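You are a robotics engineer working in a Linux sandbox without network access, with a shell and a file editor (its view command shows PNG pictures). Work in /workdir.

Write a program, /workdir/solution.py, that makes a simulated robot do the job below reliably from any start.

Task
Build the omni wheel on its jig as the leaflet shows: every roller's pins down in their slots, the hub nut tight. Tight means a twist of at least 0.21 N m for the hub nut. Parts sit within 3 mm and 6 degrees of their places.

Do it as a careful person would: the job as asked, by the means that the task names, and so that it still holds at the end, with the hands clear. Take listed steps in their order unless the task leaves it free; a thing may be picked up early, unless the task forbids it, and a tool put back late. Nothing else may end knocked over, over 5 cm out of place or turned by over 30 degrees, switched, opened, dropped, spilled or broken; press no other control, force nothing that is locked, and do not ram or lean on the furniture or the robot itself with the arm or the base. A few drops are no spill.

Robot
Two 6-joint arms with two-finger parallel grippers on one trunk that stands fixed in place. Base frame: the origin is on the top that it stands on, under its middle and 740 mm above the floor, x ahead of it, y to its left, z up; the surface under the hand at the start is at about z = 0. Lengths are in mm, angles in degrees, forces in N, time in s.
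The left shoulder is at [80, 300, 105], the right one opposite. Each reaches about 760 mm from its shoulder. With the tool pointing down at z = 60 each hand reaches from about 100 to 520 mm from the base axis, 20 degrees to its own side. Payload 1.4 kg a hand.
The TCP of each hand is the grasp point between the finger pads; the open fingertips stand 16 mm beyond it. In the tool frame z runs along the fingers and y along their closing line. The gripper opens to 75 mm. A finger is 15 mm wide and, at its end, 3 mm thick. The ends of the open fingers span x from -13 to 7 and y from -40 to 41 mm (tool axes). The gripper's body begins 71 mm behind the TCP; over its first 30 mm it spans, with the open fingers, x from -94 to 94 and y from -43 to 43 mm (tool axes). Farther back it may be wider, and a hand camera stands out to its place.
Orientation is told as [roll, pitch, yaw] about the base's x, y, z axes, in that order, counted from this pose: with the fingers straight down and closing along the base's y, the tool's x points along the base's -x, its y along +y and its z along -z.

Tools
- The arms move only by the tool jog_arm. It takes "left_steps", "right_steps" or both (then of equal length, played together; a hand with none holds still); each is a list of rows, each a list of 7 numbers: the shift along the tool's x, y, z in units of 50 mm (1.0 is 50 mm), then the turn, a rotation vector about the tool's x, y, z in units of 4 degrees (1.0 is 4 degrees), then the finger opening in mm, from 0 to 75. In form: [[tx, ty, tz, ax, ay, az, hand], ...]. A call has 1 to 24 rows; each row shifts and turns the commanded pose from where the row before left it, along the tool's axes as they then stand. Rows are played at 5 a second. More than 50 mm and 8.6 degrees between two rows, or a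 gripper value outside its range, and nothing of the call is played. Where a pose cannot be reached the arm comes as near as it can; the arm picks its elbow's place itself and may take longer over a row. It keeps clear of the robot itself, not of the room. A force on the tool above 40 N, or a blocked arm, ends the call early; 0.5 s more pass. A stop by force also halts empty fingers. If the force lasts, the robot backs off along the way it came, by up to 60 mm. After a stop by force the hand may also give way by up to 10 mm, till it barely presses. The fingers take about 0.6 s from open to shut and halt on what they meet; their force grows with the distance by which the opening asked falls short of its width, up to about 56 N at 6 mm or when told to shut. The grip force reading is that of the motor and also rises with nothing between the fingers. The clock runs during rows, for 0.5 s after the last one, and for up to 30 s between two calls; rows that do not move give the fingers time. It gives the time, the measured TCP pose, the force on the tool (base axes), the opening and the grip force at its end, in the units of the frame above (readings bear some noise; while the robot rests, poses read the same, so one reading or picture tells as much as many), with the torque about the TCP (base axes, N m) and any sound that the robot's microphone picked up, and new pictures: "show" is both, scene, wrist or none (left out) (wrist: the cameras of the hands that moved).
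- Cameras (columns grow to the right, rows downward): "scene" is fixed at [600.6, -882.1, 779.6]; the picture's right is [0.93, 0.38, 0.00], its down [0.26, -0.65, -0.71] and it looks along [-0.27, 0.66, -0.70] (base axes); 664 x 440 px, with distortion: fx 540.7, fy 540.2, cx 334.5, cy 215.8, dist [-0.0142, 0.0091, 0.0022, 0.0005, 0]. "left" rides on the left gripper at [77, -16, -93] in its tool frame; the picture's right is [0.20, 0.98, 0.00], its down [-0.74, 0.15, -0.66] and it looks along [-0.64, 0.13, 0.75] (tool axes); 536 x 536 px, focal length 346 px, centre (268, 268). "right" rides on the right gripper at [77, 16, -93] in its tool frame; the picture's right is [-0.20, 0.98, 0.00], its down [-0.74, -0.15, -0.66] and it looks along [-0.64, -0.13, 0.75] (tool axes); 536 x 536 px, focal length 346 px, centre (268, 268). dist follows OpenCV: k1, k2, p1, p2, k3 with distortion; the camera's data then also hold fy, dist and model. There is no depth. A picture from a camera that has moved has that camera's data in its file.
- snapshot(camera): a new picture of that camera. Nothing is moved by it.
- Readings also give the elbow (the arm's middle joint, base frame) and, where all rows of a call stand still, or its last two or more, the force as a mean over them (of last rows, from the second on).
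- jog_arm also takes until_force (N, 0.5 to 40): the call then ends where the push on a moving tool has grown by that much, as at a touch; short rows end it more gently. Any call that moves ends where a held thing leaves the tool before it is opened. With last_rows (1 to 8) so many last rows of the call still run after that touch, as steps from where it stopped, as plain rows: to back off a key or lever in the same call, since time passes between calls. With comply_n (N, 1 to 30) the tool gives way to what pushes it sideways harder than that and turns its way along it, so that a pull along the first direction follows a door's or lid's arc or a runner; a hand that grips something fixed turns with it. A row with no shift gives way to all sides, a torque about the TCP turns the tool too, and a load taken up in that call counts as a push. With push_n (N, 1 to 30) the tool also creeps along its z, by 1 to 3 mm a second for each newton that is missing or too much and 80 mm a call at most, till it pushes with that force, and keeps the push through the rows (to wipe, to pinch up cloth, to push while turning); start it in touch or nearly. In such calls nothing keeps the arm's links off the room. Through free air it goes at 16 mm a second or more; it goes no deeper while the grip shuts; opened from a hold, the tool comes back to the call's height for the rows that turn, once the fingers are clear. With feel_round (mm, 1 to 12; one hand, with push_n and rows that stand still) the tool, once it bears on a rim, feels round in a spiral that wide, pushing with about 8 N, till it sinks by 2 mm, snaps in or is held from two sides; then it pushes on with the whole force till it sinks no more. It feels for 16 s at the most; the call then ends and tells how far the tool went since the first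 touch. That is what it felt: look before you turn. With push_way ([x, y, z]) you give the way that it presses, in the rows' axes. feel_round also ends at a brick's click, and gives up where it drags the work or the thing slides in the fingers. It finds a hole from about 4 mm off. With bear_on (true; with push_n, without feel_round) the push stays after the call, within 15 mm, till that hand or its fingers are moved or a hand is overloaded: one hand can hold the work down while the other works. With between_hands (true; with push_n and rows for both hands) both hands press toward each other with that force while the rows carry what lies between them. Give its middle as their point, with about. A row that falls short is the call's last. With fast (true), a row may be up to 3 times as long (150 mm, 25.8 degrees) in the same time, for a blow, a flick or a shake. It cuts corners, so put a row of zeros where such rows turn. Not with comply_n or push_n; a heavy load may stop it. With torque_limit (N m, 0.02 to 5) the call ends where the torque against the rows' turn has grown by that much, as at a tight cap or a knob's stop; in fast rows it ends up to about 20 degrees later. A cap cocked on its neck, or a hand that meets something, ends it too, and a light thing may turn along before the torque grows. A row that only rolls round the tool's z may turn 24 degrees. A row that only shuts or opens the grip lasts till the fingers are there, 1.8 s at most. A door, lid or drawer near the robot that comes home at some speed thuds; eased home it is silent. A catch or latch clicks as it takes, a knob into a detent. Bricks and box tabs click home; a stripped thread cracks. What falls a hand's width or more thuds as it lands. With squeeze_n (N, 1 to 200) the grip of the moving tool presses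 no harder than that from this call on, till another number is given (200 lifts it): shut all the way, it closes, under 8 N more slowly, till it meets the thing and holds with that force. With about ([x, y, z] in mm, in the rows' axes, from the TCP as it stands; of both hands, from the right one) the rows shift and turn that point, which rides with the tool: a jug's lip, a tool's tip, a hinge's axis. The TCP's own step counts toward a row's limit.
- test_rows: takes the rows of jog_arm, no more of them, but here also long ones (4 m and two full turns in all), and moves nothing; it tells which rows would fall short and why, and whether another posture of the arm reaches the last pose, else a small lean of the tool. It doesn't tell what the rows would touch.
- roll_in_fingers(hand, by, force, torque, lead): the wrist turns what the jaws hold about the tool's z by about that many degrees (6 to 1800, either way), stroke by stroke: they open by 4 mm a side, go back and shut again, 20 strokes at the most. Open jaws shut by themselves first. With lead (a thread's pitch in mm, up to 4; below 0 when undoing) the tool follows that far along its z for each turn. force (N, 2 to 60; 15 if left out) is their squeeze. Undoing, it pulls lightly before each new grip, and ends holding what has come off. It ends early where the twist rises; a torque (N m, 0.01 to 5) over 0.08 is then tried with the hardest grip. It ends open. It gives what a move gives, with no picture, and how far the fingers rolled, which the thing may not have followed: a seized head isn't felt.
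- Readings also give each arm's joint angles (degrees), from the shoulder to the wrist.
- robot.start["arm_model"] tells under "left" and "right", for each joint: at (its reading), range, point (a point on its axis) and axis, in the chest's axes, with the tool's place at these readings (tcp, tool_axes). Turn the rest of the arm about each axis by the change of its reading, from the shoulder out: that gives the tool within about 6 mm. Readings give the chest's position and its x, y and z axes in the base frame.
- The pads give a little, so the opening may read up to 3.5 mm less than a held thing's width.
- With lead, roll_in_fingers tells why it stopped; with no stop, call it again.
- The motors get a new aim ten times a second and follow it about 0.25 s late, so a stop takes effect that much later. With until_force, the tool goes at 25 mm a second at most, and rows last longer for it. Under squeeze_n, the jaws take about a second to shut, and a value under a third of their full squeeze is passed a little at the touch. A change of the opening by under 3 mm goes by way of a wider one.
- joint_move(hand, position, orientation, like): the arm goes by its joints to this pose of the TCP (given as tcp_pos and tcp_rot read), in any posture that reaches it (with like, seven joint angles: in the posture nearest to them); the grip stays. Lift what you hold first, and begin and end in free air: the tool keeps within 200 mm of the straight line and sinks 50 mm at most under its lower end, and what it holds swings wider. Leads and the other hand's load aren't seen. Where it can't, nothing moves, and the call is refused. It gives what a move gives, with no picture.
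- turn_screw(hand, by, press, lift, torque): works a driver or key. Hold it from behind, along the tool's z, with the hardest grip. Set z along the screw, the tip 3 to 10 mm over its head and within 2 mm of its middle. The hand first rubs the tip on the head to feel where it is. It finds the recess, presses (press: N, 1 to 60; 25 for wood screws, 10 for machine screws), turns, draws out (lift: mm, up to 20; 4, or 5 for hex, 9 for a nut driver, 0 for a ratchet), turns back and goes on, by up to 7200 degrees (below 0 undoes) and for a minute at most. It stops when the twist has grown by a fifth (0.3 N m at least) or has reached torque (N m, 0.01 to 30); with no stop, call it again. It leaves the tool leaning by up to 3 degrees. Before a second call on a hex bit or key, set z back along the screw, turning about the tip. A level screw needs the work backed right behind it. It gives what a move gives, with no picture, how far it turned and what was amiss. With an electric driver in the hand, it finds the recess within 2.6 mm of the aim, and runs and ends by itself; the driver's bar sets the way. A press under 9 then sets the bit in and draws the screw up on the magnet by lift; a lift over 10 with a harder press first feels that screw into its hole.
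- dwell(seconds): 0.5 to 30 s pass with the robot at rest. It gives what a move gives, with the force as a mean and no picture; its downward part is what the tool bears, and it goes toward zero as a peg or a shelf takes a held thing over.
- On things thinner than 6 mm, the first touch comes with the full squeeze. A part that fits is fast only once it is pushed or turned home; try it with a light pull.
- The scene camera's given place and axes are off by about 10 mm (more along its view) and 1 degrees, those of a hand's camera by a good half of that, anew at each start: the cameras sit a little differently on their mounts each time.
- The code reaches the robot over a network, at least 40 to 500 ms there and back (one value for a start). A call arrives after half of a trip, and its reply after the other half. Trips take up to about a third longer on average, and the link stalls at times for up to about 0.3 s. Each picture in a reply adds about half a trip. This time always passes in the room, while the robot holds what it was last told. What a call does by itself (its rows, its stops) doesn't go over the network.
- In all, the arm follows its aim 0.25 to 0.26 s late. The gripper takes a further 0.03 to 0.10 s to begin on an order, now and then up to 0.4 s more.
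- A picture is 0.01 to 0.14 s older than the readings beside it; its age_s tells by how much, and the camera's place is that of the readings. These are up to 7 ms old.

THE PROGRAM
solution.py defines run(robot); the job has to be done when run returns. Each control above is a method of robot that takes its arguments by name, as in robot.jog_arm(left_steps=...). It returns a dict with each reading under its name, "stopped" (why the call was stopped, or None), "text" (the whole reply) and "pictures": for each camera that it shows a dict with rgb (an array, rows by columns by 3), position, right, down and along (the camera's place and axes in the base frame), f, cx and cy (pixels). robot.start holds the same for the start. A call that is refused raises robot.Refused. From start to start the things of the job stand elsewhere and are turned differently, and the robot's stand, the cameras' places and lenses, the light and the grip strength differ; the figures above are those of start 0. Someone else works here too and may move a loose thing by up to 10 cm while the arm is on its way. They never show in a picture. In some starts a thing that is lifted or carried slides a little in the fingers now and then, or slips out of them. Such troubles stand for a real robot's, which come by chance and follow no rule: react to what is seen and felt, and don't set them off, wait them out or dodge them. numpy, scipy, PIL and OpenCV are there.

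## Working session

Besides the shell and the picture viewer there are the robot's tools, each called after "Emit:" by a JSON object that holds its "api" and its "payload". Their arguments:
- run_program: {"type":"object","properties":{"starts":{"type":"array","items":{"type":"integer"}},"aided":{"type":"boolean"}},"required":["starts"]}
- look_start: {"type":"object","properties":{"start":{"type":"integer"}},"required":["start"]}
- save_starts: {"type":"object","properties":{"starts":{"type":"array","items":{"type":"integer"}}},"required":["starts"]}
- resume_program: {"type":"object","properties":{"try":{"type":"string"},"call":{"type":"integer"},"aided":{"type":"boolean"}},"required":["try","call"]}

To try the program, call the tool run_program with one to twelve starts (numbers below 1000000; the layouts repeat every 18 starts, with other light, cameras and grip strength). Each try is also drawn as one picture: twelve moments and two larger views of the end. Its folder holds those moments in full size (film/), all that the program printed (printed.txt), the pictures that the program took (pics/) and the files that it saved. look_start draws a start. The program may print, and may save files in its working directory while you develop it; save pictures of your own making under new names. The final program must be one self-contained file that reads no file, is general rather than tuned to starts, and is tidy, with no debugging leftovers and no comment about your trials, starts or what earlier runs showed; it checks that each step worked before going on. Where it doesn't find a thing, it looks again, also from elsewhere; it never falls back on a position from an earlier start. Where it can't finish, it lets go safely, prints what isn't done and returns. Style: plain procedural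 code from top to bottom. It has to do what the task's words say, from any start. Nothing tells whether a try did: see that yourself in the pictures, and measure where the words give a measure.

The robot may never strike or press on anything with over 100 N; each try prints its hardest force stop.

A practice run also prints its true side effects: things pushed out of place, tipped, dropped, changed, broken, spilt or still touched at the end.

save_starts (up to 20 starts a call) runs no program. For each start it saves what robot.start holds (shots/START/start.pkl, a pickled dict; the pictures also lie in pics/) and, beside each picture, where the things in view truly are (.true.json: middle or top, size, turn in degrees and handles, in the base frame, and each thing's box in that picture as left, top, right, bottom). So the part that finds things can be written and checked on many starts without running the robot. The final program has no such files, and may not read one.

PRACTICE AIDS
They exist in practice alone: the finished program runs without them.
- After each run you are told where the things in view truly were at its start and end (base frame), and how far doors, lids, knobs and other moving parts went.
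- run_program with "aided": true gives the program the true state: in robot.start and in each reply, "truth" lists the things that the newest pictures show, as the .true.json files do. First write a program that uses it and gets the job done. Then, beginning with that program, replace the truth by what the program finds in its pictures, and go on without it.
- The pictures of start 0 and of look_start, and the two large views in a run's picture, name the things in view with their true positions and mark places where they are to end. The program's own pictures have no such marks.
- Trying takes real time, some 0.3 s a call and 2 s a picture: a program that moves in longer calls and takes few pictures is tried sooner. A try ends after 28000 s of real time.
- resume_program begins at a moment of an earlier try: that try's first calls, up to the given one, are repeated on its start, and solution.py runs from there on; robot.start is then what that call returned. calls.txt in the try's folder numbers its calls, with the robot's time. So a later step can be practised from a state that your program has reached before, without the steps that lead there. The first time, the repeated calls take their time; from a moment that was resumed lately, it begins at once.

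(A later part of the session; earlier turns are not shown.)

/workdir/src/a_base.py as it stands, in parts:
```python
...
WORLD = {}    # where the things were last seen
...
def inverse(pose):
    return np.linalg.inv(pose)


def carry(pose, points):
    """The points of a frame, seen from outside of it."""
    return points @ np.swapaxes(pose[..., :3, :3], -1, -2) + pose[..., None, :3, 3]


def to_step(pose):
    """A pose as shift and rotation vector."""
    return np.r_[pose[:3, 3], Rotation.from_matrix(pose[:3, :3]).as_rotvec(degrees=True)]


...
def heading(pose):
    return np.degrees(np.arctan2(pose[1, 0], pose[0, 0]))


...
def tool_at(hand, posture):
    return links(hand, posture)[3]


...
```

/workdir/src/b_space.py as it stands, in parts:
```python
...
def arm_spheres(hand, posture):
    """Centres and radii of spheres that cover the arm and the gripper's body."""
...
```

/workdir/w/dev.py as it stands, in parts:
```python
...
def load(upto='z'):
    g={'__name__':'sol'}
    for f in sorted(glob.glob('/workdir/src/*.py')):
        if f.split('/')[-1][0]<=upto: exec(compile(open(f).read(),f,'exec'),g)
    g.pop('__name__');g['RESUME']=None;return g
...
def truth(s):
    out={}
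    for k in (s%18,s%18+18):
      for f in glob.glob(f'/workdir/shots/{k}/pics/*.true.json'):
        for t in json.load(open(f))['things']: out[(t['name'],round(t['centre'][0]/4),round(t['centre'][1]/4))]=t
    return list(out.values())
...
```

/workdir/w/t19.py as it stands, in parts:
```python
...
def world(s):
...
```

Emit:
{"api": "run_program", "payload": {"starts": [1,2,3,5,6,7,9,11,12,14,15,16]}}

```text
start 1: the program ran to its end; ended at 1118 s after 513 calls; force stops 0; side effects: none; picture: runs/015_start1/film.png
truly, at the start (base frame, mm): middle spoke plate middle [366.0, 158.0, 16.0], turned 132.0 degrees; cover plate middle [449.0, -333.0, 10.0], turned -2.0 degrees; roller middle [160.0, 67.0, 16.0], turned -93.0 degrees; roller middle [158.0, 21.0, 16.0], turned -93.0 degrees; roller middle [156.0, -25.0, 16.0], turned -93.0 degrees; roller middle [154.0, -71.0, 16.0], turned -93.0 degrees; roller middle [152.0, -117.0, 16.0], turned -93.0 degrees; roller middle [287.0, -324.0, 16.0], turned -86.0 degrees; roller middle [290.0, -370.0, 16.0], turned -86.0 degrees; roller middle [293.0, -416.0, 16.0], turned -86.0 degrees; roller middle [296.0, -462.0, 16.0], turned -86.0 degrees; roller middle [298.0, -507.0, 16.0], turned -86.0 degrees; hub nut middle [414.0, -501.0, 8.0], turned -162.0 degrees; wheel hub middle [340.0, -199.0, 72.0], turned -90.0 degrees; roller holder middle [293.0, -416.0, 9.0], turned -86.0 degrees; leaflet middle [621.0, -227.0, 133.0], turned -90.0 degrees
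truly, at the end (base frame, mm): middle spoke plate middle [340.0, -200.0, 70.0], turned 121.0 degrees; cover plate middle [341.0, -199.0, 88.0], turned 49.0 degrees; roller middle [387.0, -189.0, 75.0], turned 13.0 degrees; roller middle [293.0, -211.0, 51.0], turned 13.0 degrees; roller middle [295.0, -181.0, 75.0], turned -23.0 degrees; roller middle [308.0, -237.0, 75.0], turned -131.0 degrees; roller middle [365.0, -241.0, 75.0], turned -59.0 degrees; roller middle [336.0, -249.0, 51.0], turned -94.0 degrees; roller middle [343.0, -151.0, 75.0], turned -95.0 degrees; hub nut middle [340.0, -200.0, 105.0], turned 166.0 degrees; roller holder middle [156.0, -25.0, 9.0], turned -92.0 degrees; roller holder middle [294.0, -416.0, 9.0], turned -87.0 degrees
The wheel is built; the nut took a twist of 0.35 N m.

start 2: the program ran to its end; ended at 968 s after 516 calls; force stops 0; side effects: none; picture: runs/015_start2/film.png
truly, at the start (base frame, mm): middle spoke plate middle [606.0, 301.0, 16.0], turned -8.0 degrees; cover plate middle [315.0, 1.0, 10.0], turned -1.0 degrees; roller middle [555.0, 461.0, 16.0], turned -156.0 degrees; roller middle [513.0, 442.0, 16.0], turned -156.0 degrees; roller middle [471.0, 423.0, 16.0], turned -156.0 degrees; roller middle [429.0, 404.0, 16.0], turned -156.0 degrees; roller middle [387.0, 385.0, 16.0], turned -156.0 degrees; roller middle [266.0, 144.0, 16.0], turned -165.0 degrees; roller middle [221.0, 133.0, 16.0], turned -165.0 degrees; roller middle [177.0, 121.0, 16.0], turned -165.0 degrees; roller middle [132.0, 109.0, 16.0], turned -165.0 degrees; roller middle [88.0, 97.0, 16.0], turned -165.0 degrees; hub nut middle [345.0, -170.0, 8.0], turned 57.0 degrees; wheel hub middle [383.0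, 185.0, 72.0], turned -135.0 degrees; roller holder middle [471.0, 423.0, 9.0], turned -156.0 degrees; roller holder middle [177.0, 121.0, 9.0], turned -165.0 degrees
truly, at the end (base frame, mm): middle spoke plate middle [382.0, 184.0, 70.0], turned 78.0 degrees; cover plate middle [383.0, 183.0, 88.0], turned -66.0 degrees; roller middle [424.0, 159.0, 75.0], turned 149.0 degrees; roller middle [392.0, 232.0, 51.0], turned -101.0 degrees; roller middle [402.0, 139.0, 51.0], turned -65.0 degrees; roller middle [346.0, 151.0, 51.0], turned -137.0 degrees; roller middle [339.0, 208.0, 51.0], turned 151.0 degrees; roller middle [430.0, 189.0, 51.0], turned 7.0 degrees; roller middle [371.0, 136.0, 75.0], turned -102.0 degrees; roller middle [333.0, 179.0, 75.0], turned -174.0 degrees; roller middle [362.0, 229.0, 75.0], turned -66.0 degrees; roller middle [418.0, 217.0, 75.0], turned -138.0 degrees; hub nut middle [382.0, 184.0, 105.0], turned 62.0 degrees; roller holder middle [178.0, 121.0, 9.0], turned -165.0 degrees; roller holder middle [474.0, 424.0, 9.0], turned -156.0 degrees; leaflet middle [582.0, -36.0, 133.0], turned -133.0 degrees
The wheel is built; the nut took a twist of 0.35 N m.

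start 3: the program ran to its end; ended at 921 s after 529 calls; force stops 0; side effects: none; picture: runs/015_start3/film.png
truly, at the start (base frame, mm): middle spoke plate middle [674.0, 277.0, 16.0], turned -129.0 degrees; cover plate middle [299.0, -38.0, 10.0], turned 24.0 degrees; roller middle [421.0, 325.0, 16.0], turned -145.0 degrees; roller middle [384.0, 298.0, 16.0], turned -145.0 degrees; roller middle [346.0, 272.0, 16.0], turned -145.0 degrees; roller middle [309.0, 245.0, 16.0], turned -145.0 degrees; roller middle [271.0, 219.0, 16.0], turned -145.0 degrees; roller middle [227.0, 163.0, 16.0], turned -133.0 degrees; roller middle [196.0, 129.0, 16.0], turned -133.0 degrees; roller middle [165.0, 96.0, 16.0], turned -133.0 degrees; roller middle [133.0, 62.0, 16.0], turned -133.0 degrees; roller middle [102.0, 28.0, 16.0], turned -133.0 degrees; hub nut middle [77.0, -89.0, 8.0], turned -26.0 degrees; roller holder middle [346.0, 272.0, 9.0], turned -145.0 degrees; wheel hub middle [383.0, 114.0, 72.0], turned -135.0 degrees; roller holder middle [165.0, 96.0, 9.0], turned -133.0 degrees
truly, at the end (base frame, mm): middle spoke plate middle [382.0, 113.0, 70.0], turned 151.0 degrees; cover plate middle [383.0, 112.0, 88.0], turned -65.0 degrees; roller middle [430.0, 120.0, 51.0], turned -173.0 degrees; roller middle [339.0, 137.0, 51.0], turned 151.0 degrees; roller middle [418.0, 147.0, 75.0], turned -137.0 degrees; roller middle [402.0, 69.0, 51.0], turned -65.0 degrees; roller middle [346.0, 80.0, 51.0], turned -137.0 degrees; roller middle [361.0, 158.0, 75.0], turned -64.0 degrees; roller middle [372.0, 66.0, 75.0], turned -101.0 degrees; roller middle [425.0, 90.0, 75.0], turned -29.0 degrees; roller middle [334.0, 108.0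, 75.0], turned -173.0 degrees; hub nut middle [382.0, 113.0, 105.0], turned -173.0 degrees; roller holder middle [345.0, 272.0, 9.0], turned -145.0 degrees; roller holder middle [165.0, 98.0, 9.0], turned -133.0 degrees; wheel hub middle [383.0, 114.0, 72.0], turned -137.0 degrees
The wheel is built; the nut took a twist of 0.48 N m.

start 5: the program ran to its end; ended at 361 s after 169 calls; force stops 5, the hardest at 65 N; side effects: none; picture: runs/015_start5/film.png
truly, at the start (base frame, mm): middle spoke plate middle [729.0, 2.0, 16.0], turned 104.0 degrees; cover plate middle [202.0, -130.0, 10.0], turned 166.0 degrees; roller middle [606.0, 126.0, 16.0], turned 174.0 degrees; roller middle [560.0, 131.0, 16.0], turned 174.0 degrees; roller middle [514.0, 136.0, 16.0], turned 174.0 degrees; roller middle [469.0, 141.0, 16.0], turned 174.0 degrees; roller middle [423.0, 147.0, 16.0], turned 174.0 degrees; roller middle [297.0, 15.0, 16.0], turned -173.0 degrees; roller middle [252.0, 9.0, 16.0], turned -173.0 degrees; roller middle [206.0, 3.0, 16.0], turned -173.0 degrees; roller middle [160.0, -2.0, 16.0], turned -173.0 degrees; roller middle [115.0, -8.0, 16.0], turned -173.0 degrees; hub nut middle [65.0, 81.0, 8.0], turned 48.0 degrees; leaflet middle [355.0, -348.0, 133.0], turned -173.0 degrees; wheel hub middle [401.0, -40.0, 72.0], turned 180.0 degrees; roller holder middle [514.0, 136.0, 9.0], turned 174.0 degrees
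truly, at the end (base frame, mm): middle spoke plate middle [729.0, 2.0, 16.0], turned 104.0 degrees; cover plate middle [202.0, -130.0, 10.0], turned 166.0 degrees; roller middle [605.0, 126.0, 16.0], turned 174.0 degrees; roller middle [560.0, 131.0, 16.0], turned 174.0 degrees; roller middle [351.0, -38.0, 51.0], turned 178.0 degrees; roller middle [386.0, 7.0, 51.0], turned -74.0 degrees; roller middle [422.0, 147.0, 16.0], turned 174.0 degrees; roller middle [298.0, 15.0, 16.0], turned -173.0 degrees; roller middle [440.0, -13.0, 51.0], turned 33.0 degrees; roller middle [207.0, 3.0, 16.0], turned -173.0 degrees; roller middle [383.0, -86.0, 51.0], turned 70.0 degrees; roller middle [438.0, -70.0, 51.0], turned 142.0 degrees; hub nut middle [65.0, 81.0, 8.0], turned 48.0 degrees; leaflet middle [355.0, -348.0, 133.0], turned -173.0 degrees; roller holder middle [514.0, 136.0, 9.0], turned 174.0 degrees; wheel hub middle [401.0, -40.0, 72.0], turned 178.0 degrees
Not finished: the middle plate is out of reach. Still to mount: 5 rollers and both plates; the nut is not tight.

start 6: the program ran to its end; ended at 810 s after 466 calls; force stops 0; side effects: none; picture: runs/015_start6/film.png
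truly, at the start (base frame, mm): middle spoke plate middle [291.0, 9.0, 16.0], turned -48.0 degrees; cover plate middle [553.0, -262.0, 10.0], turned 21.0 degrees; roller middle [101.0, -12.0, 16.0], turned -38.0 degrees; roller middle [137.0, -40.0, 16.0], turned -38.0 degrees; roller middle [173.0, -68.0, 16.0], turned -38.0 degrees; roller middle [210.0, -96.0, 16.0], turned -38.0 degrees; roller middle [246.0, -124.0, 16.0], turned -38.0 degrees; roller middle [301.0, -306.0, 16.0], turned -36.0 degrees; roller middle [339.0, -332.0, 16.0], turned -36.0 degrees; roller middle [376.0, -359.0, 16.0], turned -36.0 degrees; roller middle [413.0, -386.0, 16.0], turned -36.0 degrees; roller middle [451.0, -413.0, 16.0], turned -36.0 degrees; hub nut middle [458.0, -501.0, 8.0], turned 125.0 degrees; wheel hub middle [381.0, -183.0, 72.0], turned -45.0 degrees; roller holder middle [376.0, -359.0, 9.0], turned -36.0 degrees; roller holder middle [173.0, -68.0, 9.0], turned -38.0 degrees
truly, at the end (base frame, mm): middle spoke plate middle [382.0, -184.0, 70.0], turned -47.0 degrees; cover plate middle [383.0, -183.0, 88.0], turned 25.0 degrees; roller middle [426.0, -163.0, 51.0], turned -156.0 degrees; roller middle [358.0, -226.0, 51.0], turned -119.0 degrees; roller middle [387.0, -232.0, 75.0], turned -83.0 degrees; roller middle [405.0, -141.0, 75.0], turned -119.0 degrees; roller middle [349.0, -148.0, 75.0], turned -47.0 degrees; roller middle [334.0, -174.0, 51.0], turned -11.0 degrees; roller middle [337.0, -204.0, 75.0], turned 24.0 degrees; roller middle [376.0, -135.0, 51.0], turned -83.0 degrees; roller middle [429.0, -193.0, 75.0], turned 169.0 degrees; hub nut middle [382.0, -184.0, 105.0], turned 129.0 degrees; roller holder middle [376.0, -359.0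, 9.0], turned -36.0 degrees; leaflet middle [579.0, 47.0, 133.0], turned -45.0 degrees; wheel hub middle [381.0, -183.0, 72.0], turned -48.0 degrees; roller holder middle [176.0, -69.0, 9.0], turned -38.0 degrees
The wheel is built; the nut took a twist of 0.47 N m.

start 7: the program ran to its end; ended at 770 s after 413 calls; force stops 0; side effects: omni roller12 on the floor; picture: runs/015_start7/film.png
truly, at the start (base frame, mm): middle spoke plate middle [549.0, 195.0, 16.0], turned -116.0 degrees; cover plate middle [280.0, -105.0, 10.0], turned -159.0 degrees; roller middle [421.0, 345.0, 16.0], turned -138.0 degrees; roller middle [387.0, 314.0, 16.0], turned -138.0 degrees; roller middle [353.0, 283.0, 16.0], turned -138.0 degrees; roller middle [319.0, 252.0, 16.0], turned -138.0 degrees; roller middle [285.0, 221.0, 16.0], turned -138.0 degrees; roller middle [242.0, 52.0, 16.0], turned -146.0 degrees; roller middle [204.0, 26.0, 16.0], turned -146.0 degrees; roller middle [166.0, 0.0, 16.0], turned -146.0 degrees; roller middle [128.0, -26.0, 16.0], turned -146.0 degrees; roller middle [90.0, -52.0, 16.0], turned -146.0 degrees; hub nut middle [6.0, -103.0, 8.0], turned 21.0 degrees; roller holder middle [353.0, 283.0, 9.0], turned -138.0 degrees; wheel hub middle [383.0, 114.0, 72.0], turned -135.0 degrees; leaflet middle [526.0, -152.0, 133.0], turned -134.0 degrees
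truly, at the end (base frame, mm): middle spoke plate middle [381.0, 113.0, 70.0], turned -137.0 degrees; cover plate middle [280.0, -105.0, 10.0], turned -159.0 degrees; roller middle [360.0, 157.0, 75.0], turned -65.0 degrees; roller middle [346.0, 79.0, 51.0], turned -137.0 degrees; roller middle [430.0, 119.0, 51.0], turned -172.0 degrees; roller middle [338.0, 136.0, 51.0], turned -29.0 degrees; roller middle [390.0, 161.0, 51.0], turned -101.0 degrees; roller middle [372.0, 65.0, 75.0], turned -101.0 degrees; roller middle [417.0, 146.0, 75.0], turned -137.0 degrees; roller middle [332.0, 107.0, 75.0], turned -173.0 degrees; roller middle [402.0, 69.0, 51.0], turned 115.0 degrees; hub nut middle [6.0, -103.0, 8.0], turned 21.0 degrees; roller holder middle [354.0, 285.0, 9.0], turned -138.0 degrees; wheel hub middle [383.0, 114.0, 72.0], turned -136.0 degrees
Not finished: there is no way to take the roller. Still to mount: 1 rollers and the cover plate; the nut is not tight.

start 9: the program ran to its end; ended at 963 s after 497 calls; force stops 0; side effects: none; picture: runs/015_start9/film.png
truly, at the start (base frame, mm): middle spoke plate middle [224.0, -14.0, 16.0], turned 70.0 degrees; cover plate middle [485.0, -267.0, 10.0], turned -45.0 degrees; roller middle [29.0, -96.0, 16.0], turned -36.0 degrees; roller middle [66.0, -123.0, 16.0], turned -36.0 degrees; roller middle [104.0, -151.0, 16.0], turned -36.0 degrees; roller middle [141.0, -178.0, 16.0], turned -36.0 degrees; roller middle [178.0, -205.0, 16.0], turned -36.0 degrees; roller middle [317.0, -327.0, 16.0], turned -35.0 degrees; roller middle [355.0, -353.0, 16.0], turned -35.0 degrees; roller middle [393.0, -379.0, 16.0], turned -35.0 degrees; roller middle [431.0, -405.0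, 16.0], turned -35.0 degrees; roller middle [468.0, -431.0, 16.0], turned -35.0 degrees; hub nut middle [568.0, -393.0, 8.0], turned 131.0 degrees; roller holder middle [393.0, -379.0, 9.0], turned -35.0 degrees; wheel hub middle [345.0, -147.0, 72.0], turned -45.0 degrees; roller holder middle [104.0, -151.0, 9.0], turned -36.0 degrees
truly, at the end (base frame, mm): middle spoke plate middle [347.0, -149.0, 70.0], turned 25.0 degrees; cover plate middle [348.0, -150.0, 88.0], turned -47.0 degrees; roller middle [371.0, -106.0, 75.0], turned -119.0 degrees; roller middle [341.0, -100.0, 51.0], turned -84.0 degrees; roller middle [299.0, -139.0, 51.0], turned -12.0 degrees; roller middle [313.0, -113.0, 75.0], turned -47.0 degrees; hub nut middle [347.0, -149.0, 105.0], turned 133.0 degrees; roller holder middle [392.0, -379.0, 9.0], turned -35.0 degrees; roller holder middle [106.0, -153.0, 9.0], turned -37.0 degrees; leaflet middle [578.0, 6.0, 133.0], turned -47.0 degrees; wheel hub middle [346.0, -148.0, 72.0], turned -48.0 degrees
The wheel is built; the nut took a twist of 0.37 N m.

start 11: the program ran to its end; ended at 588 s after 313 calls; force stops 0; side effects: none; picture: runs/015_start11/film.png
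truly, at the start (base frame, mm): middle spoke plate middle [317.0, 79.0, 16.0], turned -59.0 degrees; cover plate middle [549.0, -252.0, 10.0], turned -8.0 degrees; roller middle [88.0, 39.0, 16.0], turned -44.0 degrees; roller middle [121.0, 7.0, 16.0], turned -44.0 degrees; roller middle [154.0, -25.0, 16.0], turned -44.0 degrees; roller middle [187.0, -57.0, 16.0], turned -44.0 degrees; roller middle [220.0, -89.0, 16.0], turned -44.0 degrees; roller middle [364.0, -275.0, 16.0], turned -44.0 degrees; roller middle [397.0, -306.0, 16.0], turned -44.0 degrees; roller middle [430.0, -338.0, 16.0], turned -44.0 degrees; roller middle [464.0, -370.0, 16.0], turned -44.0 degrees; roller middle [497.0, -401.0, 16.0], turned -44.0 degrees; hub nut middle [500.0, -62.0, 8.0], turned -52.0 degrees; roller holder middle [430.0, -338.0, 9.0], turned -44.0 degrees; wheel hub middle [381.0, -112.0, 72.0], turned -45.0 degrees; roller holder middle [154.0, -25.0, 9.0], turned -44.0 degrees
truly, at the end (base frame, mm): middle spoke plate middle [382.0, -113.0, 70.0], turned 96.0 degrees; cover plate middle [549.0, -252.0, 10.0], turned -8.0 degrees; roller middle [88.0, 39.0, 16.0], turned -44.0 degrees; roller middle [386.0, -162.0, 75.0], turned -84.0 degrees; roller middle [407.0, -71.0, 75.0], turned -120.0 degrees; roller middle [334.0, -103.0, 51.0], turned -12.0 degrees; roller middle [427.0, -94.0, 51.0], turned 24.0 degrees; roller middle [377.0, -65.0, 51.0], turned -84.0 degrees; roller middle [357.0, -155.0, 51.0], turned -120.0 degrees; roller middle [429.0, -124.0, 75.0], turned -13.0 degrees; roller middle [349.0, -77.0, 75.0], turned -48.0 degrees; hub nut middle [500.0, -62.0, 8.0], turned -52.0 degrees; roller holder middle [154.0, -25.0, 9.0], turned -44.0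 degrees; roller holder middle [430.0, -338.0, 9.0], turned -44.0 degrees; wheel hub middle [381.0, -112.0, 72.0], turned -48.0 degrees; leaflet middle [628.0, 63.0, 133.0], turned -41.0 degrees
Not finished: there is no way to take the roller. Still to mount: 1 rollers and the cover plate; the nut is not tight.

start 12: the program ran to its end; ended at 901 s after 494 calls; force stops 0; side effects: none; picture: runs/015_start12/film.png
truly, at the start (base frame, mm): middle spoke plate middle [302.0, 20.0, 16.0], turned -59.0 degrees; cover plate middle [642.0, -339.0, 10.0], turned 173.0 degrees; roller middle [170.0, -79.0, 16.0], turned -82.0 degrees; roller middle [176.0, -124.0, 16.0], turned -82.0 degrees; roller middle [183.0, -170.0, 16.0], turned -82.0 degrees; roller middle [189.0, -215.0, 16.0], turned -82.0 degrees; roller middle [195.0, -261.0, 16.0], turned -82.0 degrees; roller middle [362.0, -276.0, 16.0], turned -54.0 degrees; roller middle [389.0, -314.0, 16.0], turned -54.0 degrees; roller middle [416.0, -351.0, 16.0], turned -54.0 degrees; roller middle [443.0, -388.0, 16.0], turned -54.0 degrees; roller middle [470.0, -426.0, 16.0], turned -54.0 degrees; hub nut middle [519.0, -172.0, 8.0], turned -35.0 degrees; roller holder middle [416.0, -351.0, 9.0], turned -54.0 degrees; wheel hub middle [416.0, -147.0, 72.0], turned -45.0 degrees; roller holder middle [183.0, -170.0, 9.0], turned -82.0 degrees
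truly, at the end (base frame, mm): middle spoke plate middle [417.0, -148.0, 70.0], turned -119.0 degrees; cover plate middle [416.0, -148.0, 88.0], turned 169.0 degrees; roller middle [384.0, -112.0, 75.0], turned -47.0 degrees; roller middle [393.0, -191.0, 51.0], turned -120.0 degrees; roller middle [465.0, -158.0, 75.0], turned 169.0 degrees; roller middle [441.0, -106.0, 75.0], turned -120.0 degrees; roller middle [423.0, -197.0, 75.0], turned -84.0 degrees; roller middle [373.0, -169.0, 75.0], turned 25.0 degrees; roller middle [450.0, -185.0, 51.0], turned -47.0 degrees; hub nut middle [417.0, -149.0, 105.0], turned -124.0 degrees; leaflet middle [560.0, 116.0, 133.0], turned -50.0 degrees; roller holder middle [184.0, -170.0, 9.0], turned -82.0 degrees; roller holder middle [415.0, -350.0, 9.0], turned -54.0 degrees
The wheel is built; the nut took a twist of 0.35 N m.

start 14: the program ran to its end; ended at 801 s after 462 calls; force stops 0; side effects: none; picture: runs/015_start14/film.png
truly, at the start (base frame, mm): middle spoke plate middle [257.0, -5.0, 16.0], turned -32.0 degrees; cover plate middle [566.0, -294.0, 10.0], turned -54.0 degrees; roller middle [82.0, -70.0, 16.0], turned -38.0 degrees; roller middle [118.0, -99.0, 16.0], turned -38.0 degrees; roller middle [154.0, -127.0, 16.0], turned -38.0 degrees; roller middle [190.0, -155.0, 16.0], turned -38.0 degrees; roller middle [226.0, -184.0, 16.0], turned -38.0 degrees; roller middle [386.0, -321.0, 16.0], turned -40.0 degrees; roller middle [421.0, -351.0, 16.0], turned -40.0 degrees; roller middle [457.0, -380.0, 16.0], turned -40.0 degrees; roller middle [492.0, -410.0, 16.0], turned -40.0 degrees; roller middle [527.0, -439.0, 16.0], turned -40.0 degrees; hub nut middle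 [212.0, -404.0, 8.0], turned 154.0 degrees; roller holder middle [456.0, -380.0, 9.0], turned -40.0 degrees; wheel hub middle [345.0, -218.0, 72.0], turned -45.0 degrees; roller holder middle [154.0, -127.0, 9.0], turned -38.0 degrees
truly, at the end (base frame, mm): middle spoke plate middle [346.0, -219.0, 70.0], turned 25.0 degrees; cover plate middle [345.0, -219.0, 88.0], turned 169.0 degrees; roller middle [370.0, -177.0, 75.0], turned -119.0 degrees; roller middle [313.0, -183.0, 75.0], turned -47.0 degrees; roller middle [302.0, -240.0, 75.0], turned 25.0 degrees; roller middle [352.0, -268.0, 75.0], turned -83.0 degrees; roller middle [394.0, -228.0, 75.0], turned 169.0 degrees; roller middle [322.0, -262.0, 51.0], turned -120.0 degrees; roller middle [341.0, -171.0, 51.0], turned -84.0 degrees; roller middle [299.0, -209.0, 51.0], turned -12.0 degrees; roller middle [391.0, -199.0, 51.0], turned 24.0 degrees; hub nut middle [346.0, -219.0, 105.0], turned -128.0 degrees; roller holder middle [155.0, -128.0, 9.0], turned -38.0 degrees; wheel hub middle [345.0, -218.0, 72.0], turned -48.0 degrees; roller holder middle [459.0, -382.0, 9.0], turned -40.0 degrees
The wheel is built; the nut took a twist of 0.36 N m.

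start 15: the program ran to its end; ended at 262 s after 150 calls; force stops 0; side effects: none; picture: runs/015_start15/film.png
truly, at the start (base frame, mm): middle spoke plate middle [232.0, 141.0, 16.0], turned 35.0 degrees; cover plate middle [481.0, 142.0, 10.0], turned 95.0 degrees; roller middle [199.0, -67.0, 16.0], turned -22.0 degrees; roller middle [241.0, -84.0, 16.0], turned -22.0 degrees; roller middle [284.0, -101.0, 16.0], turned -22.0 degrees; roller middle [327.0, -119.0, 16.0], turned -22.0 degrees; roller middle [369.0, -136.0, 16.0], turned -22.0 degrees; roller middle [467.0, -136.0, 16.0], turned 11.0 degrees; roller middle [512.0, -127.0, 16.0], turned 11.0 degrees; roller middle [557.0, -119.0, 16.0], turned 11.0 degrees; roller middle [603.0, -110.0, 16.0], turned 11.0 degrees; roller middle [648.0, -101.0, 16.0], turned 11.0 degrees; hub nut middle [742.0, 240.0, 8.0], turned -52.0 degrees; leaflet middle [400.0, 355.0, 133.0], turned -3.0 degrees; wheel hub middle [399.0, 40.0, 72.0], turned 0.0 degrees; roller holder middle [284.0, -101.0, 9.0], turned -22.0 degrees
truly, at the end (base frame, mm): middle spoke plate middle [232.0, 141.0, 16.0], turned 35.0 degrees; cover plate middle [481.0, 142.0, 10.0], turned 95.0 degrees; roller middle [360.0, 68.0, 51.0], turned -35.0 degrees; roller middle [241.0, -83.0, 16.0], turned -22.0 degrees; roller middle [283.0, -101.0, 16.0], turned -22.0 degrees; roller middle [414.0, 86.0, 51.0], turned 73.0 degrees; roller middle [369.0, -136.0, 16.0], turned -22.0 degrees; roller middle [416.0, -6.0, 51.0], turned -71.0 degrees; roller middle [512.0, -128.0, 16.0], turned 11.0 degrees; roller middle [557.0, -119.0, 16.0], turned 11.0 degrees; roller middle [361.0, 10.0, 51.0], turned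 -143.0 degrees; roller middle [647.0, -101.0, 16.0], turned 11.0 degrees; hub nut middle [742.0, 240.0, 8.0], turned -52.0 degrees; leaflet middle [400.0, 355.0, 133.0], turned -3.0 degrees; wheel hub middle [399.0, 40.0, 72.0], turned 1.0 degrees; roller holder middle [283.0, -101.0, 9.0], turned -22.0 degrees
Not finished: there is no way to take the roller. Still to mount: 6 rollers and both plates; the nut is not tight.

start 16: the program ran to its end; ended at 1001 s after 550 calls; force stops 0; side effects: none; picture: runs/015_start16/film.png
truly, at the start (base frame, mm): middle spoke plate middle [341.0, -1.0, 16.0], turned -60.0 degrees; cover plate middle [565.0, -299.0, 10.0], turned -46.0 degrees; roller middle [116.0, -162.0, 16.0], turned -12.0 degrees; roller middle [161.0, -171.0, 16.0], turned -12.0 degrees; roller middle [206.0, -180.0, 16.0], turned -12.0 degrees; roller middle [251.0, -190.0, 16.0], turned -12.0 degrees; roller middle [296.0, -199.0, 16.0], turned -12.0 degrees; roller middle [353.0, -298.0, 16.0], turned -61.0 degrees; roller middle [375.0, -338.0, 16.0], turned -61.0 degrees; roller middle [397.0, -378.0, 16.0], turned -61.0 degrees; roller middle [420.0, -418.0, 16.0], turned -61.0 degrees; roller middle [442.0, -458.0, 16.0], turned -61.0 degrees; hub nut middle [777.0, -272.0, 8.0], turned -158.0 degrees; roller holder middle [397.0, -378.0, 9.0], turned -61.0 degrees; wheel hub middle [416.0, -147.0, 72.0], turned -45.0 degrees; roller holder middle [206.0, -180.0, 9.0], turned -12.0 degrees
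truly, at the end (base frame, mm): middle spoke plate middle [417.0, -149.0, 70.0], turned -121.0 degrees; cover plate middle [418.0, -150.0, 88.0], turned -49.0 degrees; roller middle [442.0, -107.0, 75.0], turned 60.0 degrees; roller middle [385.0, -112.0, 75.0], turned -49.0 degrees; roller middle [421.0, -197.0, 75.0], turned -85.0 degrees; roller middle [462.0, -129.0, 51.0], turned -155.0 degrees; roller middle [369.0, -138.0, 51.0], turned -12.0 degrees; roller middle [465.0, -160.0, 75.0], turned -12.0 degrees; roller middle [372.0, -168.0, 75.0], turned -157.0 degrees; roller middle [393.0, -191.0, 51.0], turned -120.0 degrees; hub nut middle [417.0, -148.0, 105.0], turned -166.0 degrees; roller holder middle [398.0, -379.0, 9.0], turned -61.0 degrees; roller holder middle [207.0, -181.0, 9.0], turned -12.0 degrees; leaflet middle [662.0, 54.0, 133.0], turned -44.0 degrees; wheel hub middle [416.0, -147.0, 72.0], turned -47.0 degrees
The wheel is built; the nut took a twist of 0.38 N m.
```

```bash
cd /workdir/runs; for s in 5; do echo == $s; grep -nE "STOP|PLAN|RELAY|PUT|TROUBLE|pull|no way|not |calib|CHECK" 015_start$s/log.txt | cut -c1-200; done; grep -n -B6 -A3 STOP 015_start5/log.txt | cut -c1-180 | head -70
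```

```text
== 5
3:  16.5 c5 p0 STOP stopped in row 6 (right hand): the force on the tool passed its limit at 40 N (the readings are from after the stop); the commanded pose is now the measured one [] 75.20 [0.5 0.4 0
5:  18.2 c6 p0 STOP stopped in row 5 (right hand): the force on the tool passed its limit at 40 N (the readings are from after the stop); the commanded pose is now the measured one [] 75.20 [0.0 0.0 0
7:  19.8 c7 p0 STOP stopped in row 5 (right hand): the force on the tool passed its limit at 65 N (the readings are from after the stop); the commanded pose is now the measured one [] 75.20 [ 2.2  6.6
10:  33.8 c11 p1 STOP None ['right hand out of reach, approached as far as the arm can'] 75.20 [-0.3 -0.7  0.9]
12:  36.8 c12 p1 STOP None ['right hand out of reach, approached as far as the arm can'] 75.20 [-0.3  1.1  0.3]
14:  39.1 c13 p1 STOP stopped in row 5 (right hand): the force on the tool passed its limit at 40 N (the readings are from after the stop); the commanded pose is now the measured one [] 75.20 [1.7 1.9
16:  42.5 c14 p1 STOP stopped in row 13 (right hand): the force on the tool passed its limit at 40 N (the readings are from after the stop); the commanded pose is now the measured one [] 75.10 [0.6 1.
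22:  62.4 c24 p6 calib right [-0.0  0.8 -0.9  1.1 -0.7  0.7 -5.0  3.7 -0.7] [[ 0.3 -0.2 -0.6  1.0 -0.5 -0.4]
26:  62.4 c24 p6 CHECKPOINT roller00 cpu 9
30:  78.5 c29 p8 PLAN roller 1.00 [164.0  11.8  14.1] 3
48: 126.8 c53 p17 CHECKPOINT roller01 cpu 14
49: 126.8 c53 p17 PLAN roller 1.21 [118.2   5.7  14.6] 3
65: 171.8 c77 p26 CHECKPOINT roller02 cpu 17
66: 171.8 c77 p26 PLAN roller 2.12 [256.3  24.4  10.9] 0
81: 209.3 c97 p34 CHECKPOINT roller03 cpu 20
82: 209.3 c97 p34 PLAN roller 3.83 [510.0 142.4   8.4] 0
88: 232.8 c106 p38 calib left [  0.0   0.0   0.3  -3.0   0.4   0.6  -1.8 -16.5  -0.6] [[-0.3 -0.5 -0.5  0.0  0.6  0.1]
93: 242.1 c109 p39 take: not where it was
94: 242.1 c109 p39 CHECKPOINT roller03 cpu 24
95: 242.1 c109 p39 PLAN roller 1.67 [480.1 140.3  12.1] 0
114: 295.0 c137 p50 CHECKPOINT roller04 cpu 26
115: 295.0 c137 p50 PLAN roller 2.66 [526.1 134.7  12.3] 0
148: 349.4 c166 p63 CHECKPOINT middle cpu 29
150: 355.1 c168 p64 PLAN middle inf [742.0  -0.9  -0.2] 0
151: 355.1 c168 p64 pulls 0 999
152: 355.1 c168 p64 TROUBLE Traceback (most recent call last):
171: 361.2 c169 p64 CHECKPOINT end cpu 30
1-   5.4 c2 p0 park left [ 20.0 -18.0 110.0  78.0   0.0   0.0] True
2-   8.0 c3 p0 park right [-140.0  -18.0  110.0   78.0    0.0    0.0] True
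3:  16.5 c5 p0 STOP stopped in row 6 (right hand): the force on the tool passed its limit at 40 N (the readings are from after the stop); the commanded pose is now the measured one
4-  16.5 c5 p0 park right [-140.0  -18.0  110.0   78.0    0.0  -80.0] True
5:  18.2 c6 p0 STOP stopped in row 5 (right hand): the force on the tool passed its limit at 40 N (the readings are from after the stop); the commanded pose is now the measured one
6-  18.2 c6 p0 park right [-140.0  -28.0   90.0   68.0    0.0    0.0] True
7:  19.8 c7 p0 STOP stopped in row 5 (right hand): the force on the tool passed its limit at 65 N (the readings are from after the stop); the commanded pose is now the measured one
8-  19.8 c7 p0 park right [-140.0  -28.0   90.0   68.0    0.0  -80.0] True
9-  23.3 c9 p1 travel right [ 31.0   8.0  76.0  80.0  -1.0 103.0] 5
10:  33.8 c11 p1 STOP None ['right hand out of reach, approached as far as the arm can'] 75.20 [-0.3 -0.7  0.9]
11-  33.8 c11 p1 travel right [31.0 11.0 73.0 81.0 -1.0 85.0] 1
12:  36.8 c12 p1 STOP None ['right hand out of reach, approached as far as the arm can'] 75.20 [-0.3  1.1  0.3]
13-  36.8 c12 p1 travel right [ 30.0  -5.0  95.0  66.0  -2.0 103.0] 1
14:  39.1 c13 p1 STOP stopped in row 5 (right hand): the force on the tool passed its limit at 40 N (the readings are from after the stop); the commanded pose is now the measured o
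15-  39.1 c13 p1 travel right [  41.0    9.0   76.0   80.0    1.0 -103.0] 1
16:  42.5 c14 p1 STOP stopped in row 13 (right hand): the force on the tool passed its limit at 40 N (the readings are from after the stop); the commanded pose is now the measured 
17-  42.5 c14 p1 travel right [31.0 13.0 70.0 82.0 -1.0 67.0] 1
18-  46.1 c16 p2 travel right [28.0 27.0 74.0 72.0 -1.0 80.0] 3
19-  50.1 c18 p3 travel right [32.0 25.0 67.0 72.0 -1.0 31.0] 2
```

View /workdir/runs/015_start5/film.png

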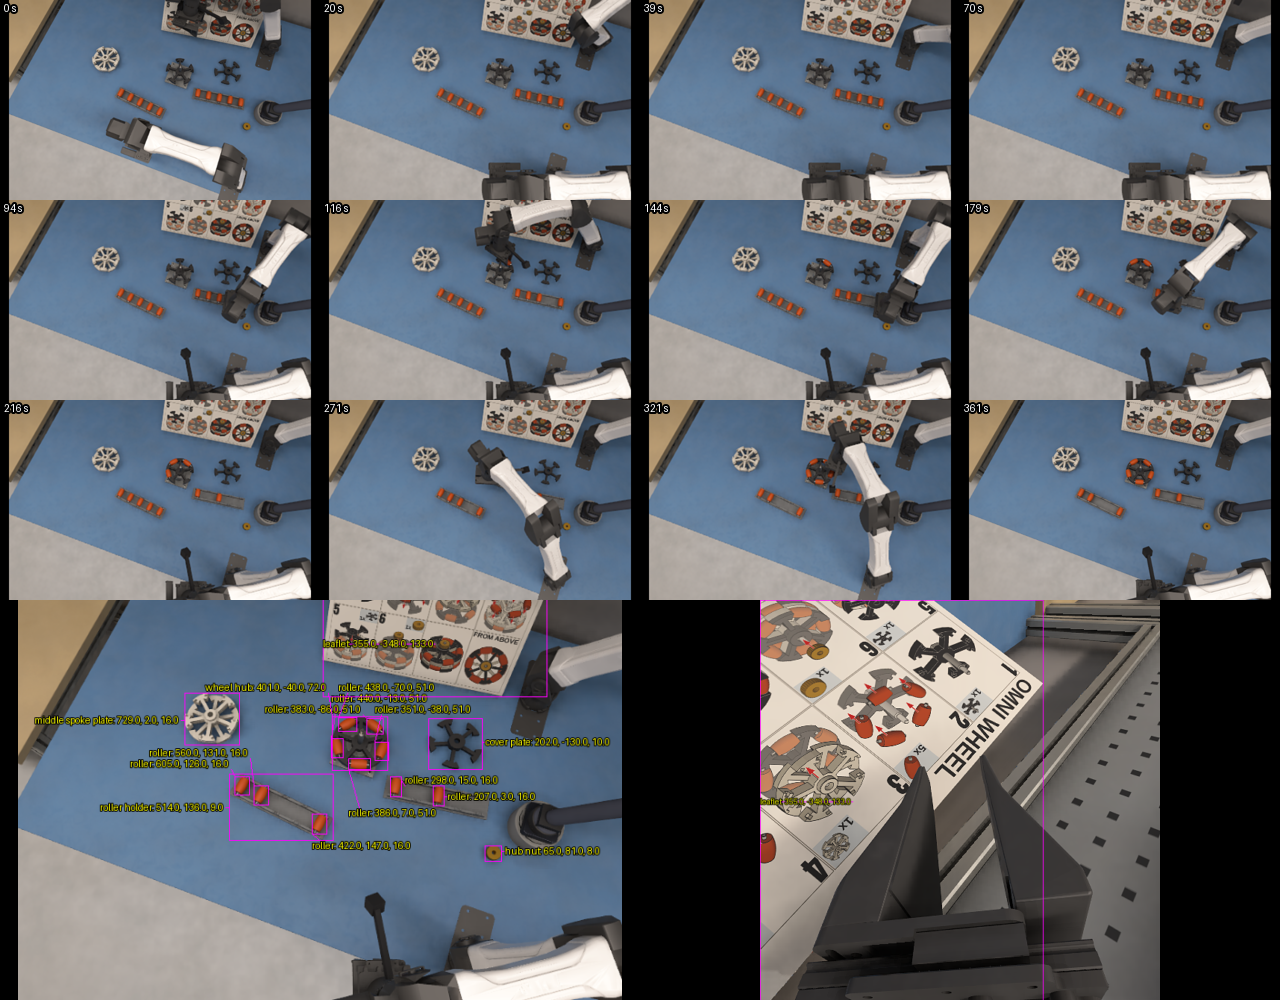

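```bash
cd /workdir/w; cat rl.py show.py dev.py; cat > t30.py <<'E'
from t19 import *
import pickle
for s in [1, 2, 3, 5, 6, 7, 9, 11, 12, 14, 15, 16]:
    M,L,S=pickle.load(open(f'/workdir/runs/015_start{s}/dbg.pkl','rb'));world(s);T=WORLD['leaflet']
    t=[x for x in truth(s) if x['name']=='leaflet']
    print(s,len(t),T[:2,3],round(heading(T)),[to_step(inverse(T)@l[4]['leaflet'])[[0,1,5]] for l in (L[0],L[1],L[-1])])
E
python3 t30.py; ls ../runs/015_start5/pics | head -5
```

```text
from dev import *
import os;os.chdir('/tmp')
globals().update(g:=load())
def run_data(run):
    d='/workdir/runs/'+run.replace(':','_start');M,L,S=pickle.load(open(d+'/dbg.pkl','rb'));return d,{l[0]:l for l in L},S
def view_of(d,L,n):
    _,cam,pic,A,W=L[n];e=WORLD.get('edges',{});import copy
    ARM.clear();ARM.update(copy.deepcopy(A));WORLD.clear();WORLD.update(copy.deepcopy(W));WORLD['edges']=e
    pic=dict(pic,rgb=cv2.imread(f'{d}/v{n:03d}.png')[...,::-1].copy());g['_ST']['n']=n
    return scene_view(pic) if cam=='scene' else hand_view(pic,cam)
def nearest_slot(wheel,load,layer=0):
    c=[seat(layer,k)@turn(2,a) for k in range(5) for a in (0,180)]
    return min(c,key=lambda s:np.abs(to_step(inverse(wheel@s)@load)[[0,1,5]]).sum())
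import sys,pickle,cv2,numpy as np,glob
from dev import mont
run='/workdir/runs/'+sys.argv[1].replace(':','_start');M,L,S=pickle.load(open(run+'/dbg.pkl','rb'))
idx=eval(sys.argv[2]);cols=int(sys.argv[3]) if len(sys.argv)>3 else 3
x0,y0,w,h,s=eval(sys.argv[4]) if len(sys.argv)>4 else (0,0,536,440,1)
ims=[]
for n in idx:
    im=cv2.imread(f'{run}/v{n:03d}.png');im=np.uint8(255*(im/255.)**.65)
    if im.shape[0]!=536: im=cv2.resize(im,(int(w*s),int(w*s*440/664)),interpolation=cv2.INTER_AREA)
    else: im=cv2.resize(im[y0:y0+h,x0:x0+w],None,fx=s,fy=s,interpolation=cv2.INTER_CUBIC if s>=1 else cv2.INTER_AREA)
    if len(sys.argv)<6:
      for tag,px,P in S.get(n,[]):
        for u in px.astype('f'): cv2.circle(im,tuple(np.int32((u-[x0,y0]+.5)*s).tolist()),0 if s<1.6 else 1,(0,255,0),-1)
    cv2.putText(im,f'{n} '+'|'.join(t[0] for t in S.get(n,[]))[:60],(3,14),0,.45,(0,255,255),1);ims.append(im)
mont(ims,cols)
import glob,pickle,json,numpy as np,cv2,sys,time
np.set_printoptions(suppress=True,linewidth=170,precision=2)
def load(upto='z'):
    g={'__name__':'sol'}
    for f in sorted(glob.glob('/workdir/src/*.py')):
        if f.split('/')[-1][0]<=upto: exec(compile(open(f).read(),f,'exec'),g)
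    g.pop('__name__');g['RESUME']=None;return g
def start(s): return pickle.load(open(f'/workdir/shots/{s}/start.pkl','rb'))
def truth(s):
    out={}
    for k in (s%18,s%18+18):
      for f in glob.glob(f'/workdir/shots/{k}/pics/*.true.json'):
        for t in json.load(open(f))['things']: out[(t['name'],round(t['centre'][0]/4),round(t['centre'][1]/4))]=t
    return list(out.values())
def mont(ims,cols,path='/workdir/w/a.png'):
    h=max(i.shape[0] for i in ims);w=max(i.shape[1] for i in ims);M=np.zeros(((len(ims)+cols-1)//cols*h,cols*w,3),np.uint8)
    for k,i in enumerate(ims): M[k//cols*h:k//cols*h+i.shape[0],k%cols*w:k%cols*w+i.shape[1]]=i
    cv2.imwrite(path,M)
1 1 [ 524.5 -227.0] -90 [array([-14.0,   2.5,  -1.0]), array([ -5.0, -12.5,   0.0]), array([-2.0, 23.5,  0.0])]
2 0 [500.0  36.0] -136 [array([ 0.0,  0.0, -0.0]), array([ 0.1, -4.2,  1.0]), array([12.7,  4.5, -0.0])]
3 1 [574.0  15.9] -140 [array([ 7.5, 10.6, -2.0]), array([ 7.5, 10.6, -2.0]), array([ 27.0, -17.5,  -0.0])]
5 1 [ 343.2 -252.2] -173 [array([ 4.8, -3.8,  7.0]), array([-19.1,  23.3,  -4.0]), array([ 7.4, -7.2, -2.0])]
6 0 [512.0  21.0] -50 [array([0.0, 0.0, 0.0]), array([0.0, 0.0, 0.0]), array([28.0, -3.9,  3.0])]
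7 1 [456.6 -85.0] -134 [array([-22.7,   9.2,   2.0]), array([ 19.3, -12.7,   1.0]), array([-22.5,  21.9,  -3.0])]
9 0 [506.0 -51.0] -48 [array([ 0.0, -0.0,  0.0]), array([10.7, -1.6,  2.0]), array([10.7, -1.6,  2.0])]
11 0 [578.0  -9.0] -40 [array([0.0, 0.0, 0.0]), array([0.0, 0.0, 0.0]), array([-18.4, -15.4,   0.0])]
12 0 [518.0  63.0] -49 [array([0.0, 0.0, 0.0]), array([0.0, 0.0, 0.0]), array([  2.9, -10.4,   0.0])]
14 0 [ 560.0 -144.0] -47 [array([ 0.0,  0.0, -0.0]), array([ 0.0,  0.0, -0.0]), array([-3.9, -8.6,  1.0])]
15 1 [394.9 258.6] -3 [array([-3.4,  8.2,  7.0]), array([-3.5, 11.2, -1.0]), array([15.1,  0.2,  1.0])]
16 0 [584.0 -27.0] -45 [array([-0.0,  0.0,  0.0]), array([-0.0,  0.0,  0.0]), array([ 6.4, 14.8, -0.0])]
000_left.json
000_left.png
000_right.json
000_right.png
000_scene.json
```

```bash
cd /workdir/w; cat > t31.py <<'E'
from t19 import *
import pickle
M,L,S=pickle.load(open(f'/workdir/runs/015_start5/dbg.pkl','rb'));world(5);T=WORLD['leaflet']
for m in M[:11]:
    h=m[0];c,r=arm_spheres(h,m[4]);c=carry(inverse(T),c);i=(c[:,1]+r).argmax()
    print(h,m[1].round(),m[3].round(),m[4].round(),'far',c[i],r[i],i,'tcp',(inverse(T)@tool_at(h,m[4]))[:3,3])
E
python3 t31.py; sed -n 1,16p ../runs/015_start5/calls.txt | cut -c1-200
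```

```text
left [-1.0 25.0 75.0 81.0  1.0 -1.0] [-1.0 14.0 75.0 81.0  1.0 -1.0] [-1.0 14.0 76.0 81.0  1.0 -1.0] far [-177.7 -490.3  267.1] 6.0 12 tcp [-105.9 -538.6  177.7]
right [12.0 25.0 74.0 82.0 -0.0 12.0] [12.0 15.0 74.0 82.0 -0.0 12.0] [12.0 14.0 74.0 82.0 -0.0 12.0] far [202.0   5.8 360.8] 50.0 4 tcp [-39.4 -24.6 184.4]
left [-0.0 14.0 76.0 81.0  1.0 -0.0] [ 20.0 -18.0 110.0  78.0   0.0   0.0] [ 20.0 -18.0 110.0  78.0  -0.0   0.0] far [ 275.8 -568.0  355.4] 50.0 4 tcp [  35.0 -625.3  165.9]
right [12.0 14.0 74.0 82.0 -0.0 12.0] [-140.0  -18.0  110.0   78.0    0.0    0.0] [-127.0  -49.0   98.0   89.0  -20.0    1.0] far [306.5 130.5 408.4] 6.0 14 tcp [307.4 115.5 284.9]
right [-127.0  -49.0   98.0   89.0  -20.0    1.0] [-140.0  -18.0  110.0   78.0    0.0  -80.0] [-130.0  -46.0   97.0   88.0  -21.0  -11.0] far [309.5 138.6 406.5] 6.0 14 tcp [326.3 119.0 284.8]
right [-130.0  -46.0   97.0   88.0  -21.0  -11.0] [-140.0  -28.0   90.0   68.0    0.0    0.0] [-132.0  -45.0   96.0   89.0  -21.0  -13.0] far [313.0 141.1 406.2] 6.0 14 tcp [330.5 118.9 285.0]
right [-132.0  -45.0   96.0   89.0  -21.0  -13.0] [-140.0  -28.0   90.0   68.0    0.0  -80.0] [-143.0  -33.0   87.0   78.0    4.0  -77.0] far [442.2 136.9 443.3] 6.0 12 tcp [495.1  71.0 352.0]
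right [-143.0  -33.0   87.0   78.0    4.0  -77.0] [ 31.0   8.0  76.0  80.0  -1.0 103.0] [-30.0 -34.0  58.0  60.0  13.0  47.0] far [283.6 115.8 589.5] 6.0 12 tcp [161.3 117.1 566.9]
right [-30.0 -34.0  58.0  60.0  13.0  47.0] [31.0 11.0 73.0 81.0 -1.0 85.0] [-55.0 -31.0  60.0  87.0  13.0  81.0] far [288.4 132.4 552.6] 6.0 14 tcp [203.6 156.1 464.7]
right [-55.0 -31.0  60.0  87.0  13.0  81.0] [ 30.0  -5.0  95.0  66.0  -2.0 103.0] [-45.0 -30.0  64.0  84.0  10.0  83.0] far [251.3 150.6 537.7] 6.0 14 tcp [162.5 152.3 450.6]
right [-45.0 -30.0  64.0  84.0  10.0  83.0] [  41.0    9.0   76.0   80.0    1.0 -103.0] [-22.0 -22.0  66.0  87.0   8.0  36.0] far [172.6 159.2 477.9] 6.0 12 tcp [107.3 111.9 383.2]
1 3.3 s jog_arm
2 5.4 s jog_arm
3 8.0 s jog_arm
4 14.6 s jog_arm
5 16.5 s jog_arm
6 18.2 s jog_arm
7 19.8 s jog_arm
8 23.3 s jog_arm
9 23.6 s snapshot
10 32.1 s jog_arm
11 33.8 s jog_arm
12 36.8 s jog_arm
13 39.1 s jog_arm
14 42.5 s jog_arm
15 46.1 s jog_arm
16 46.4 s snapshot
```

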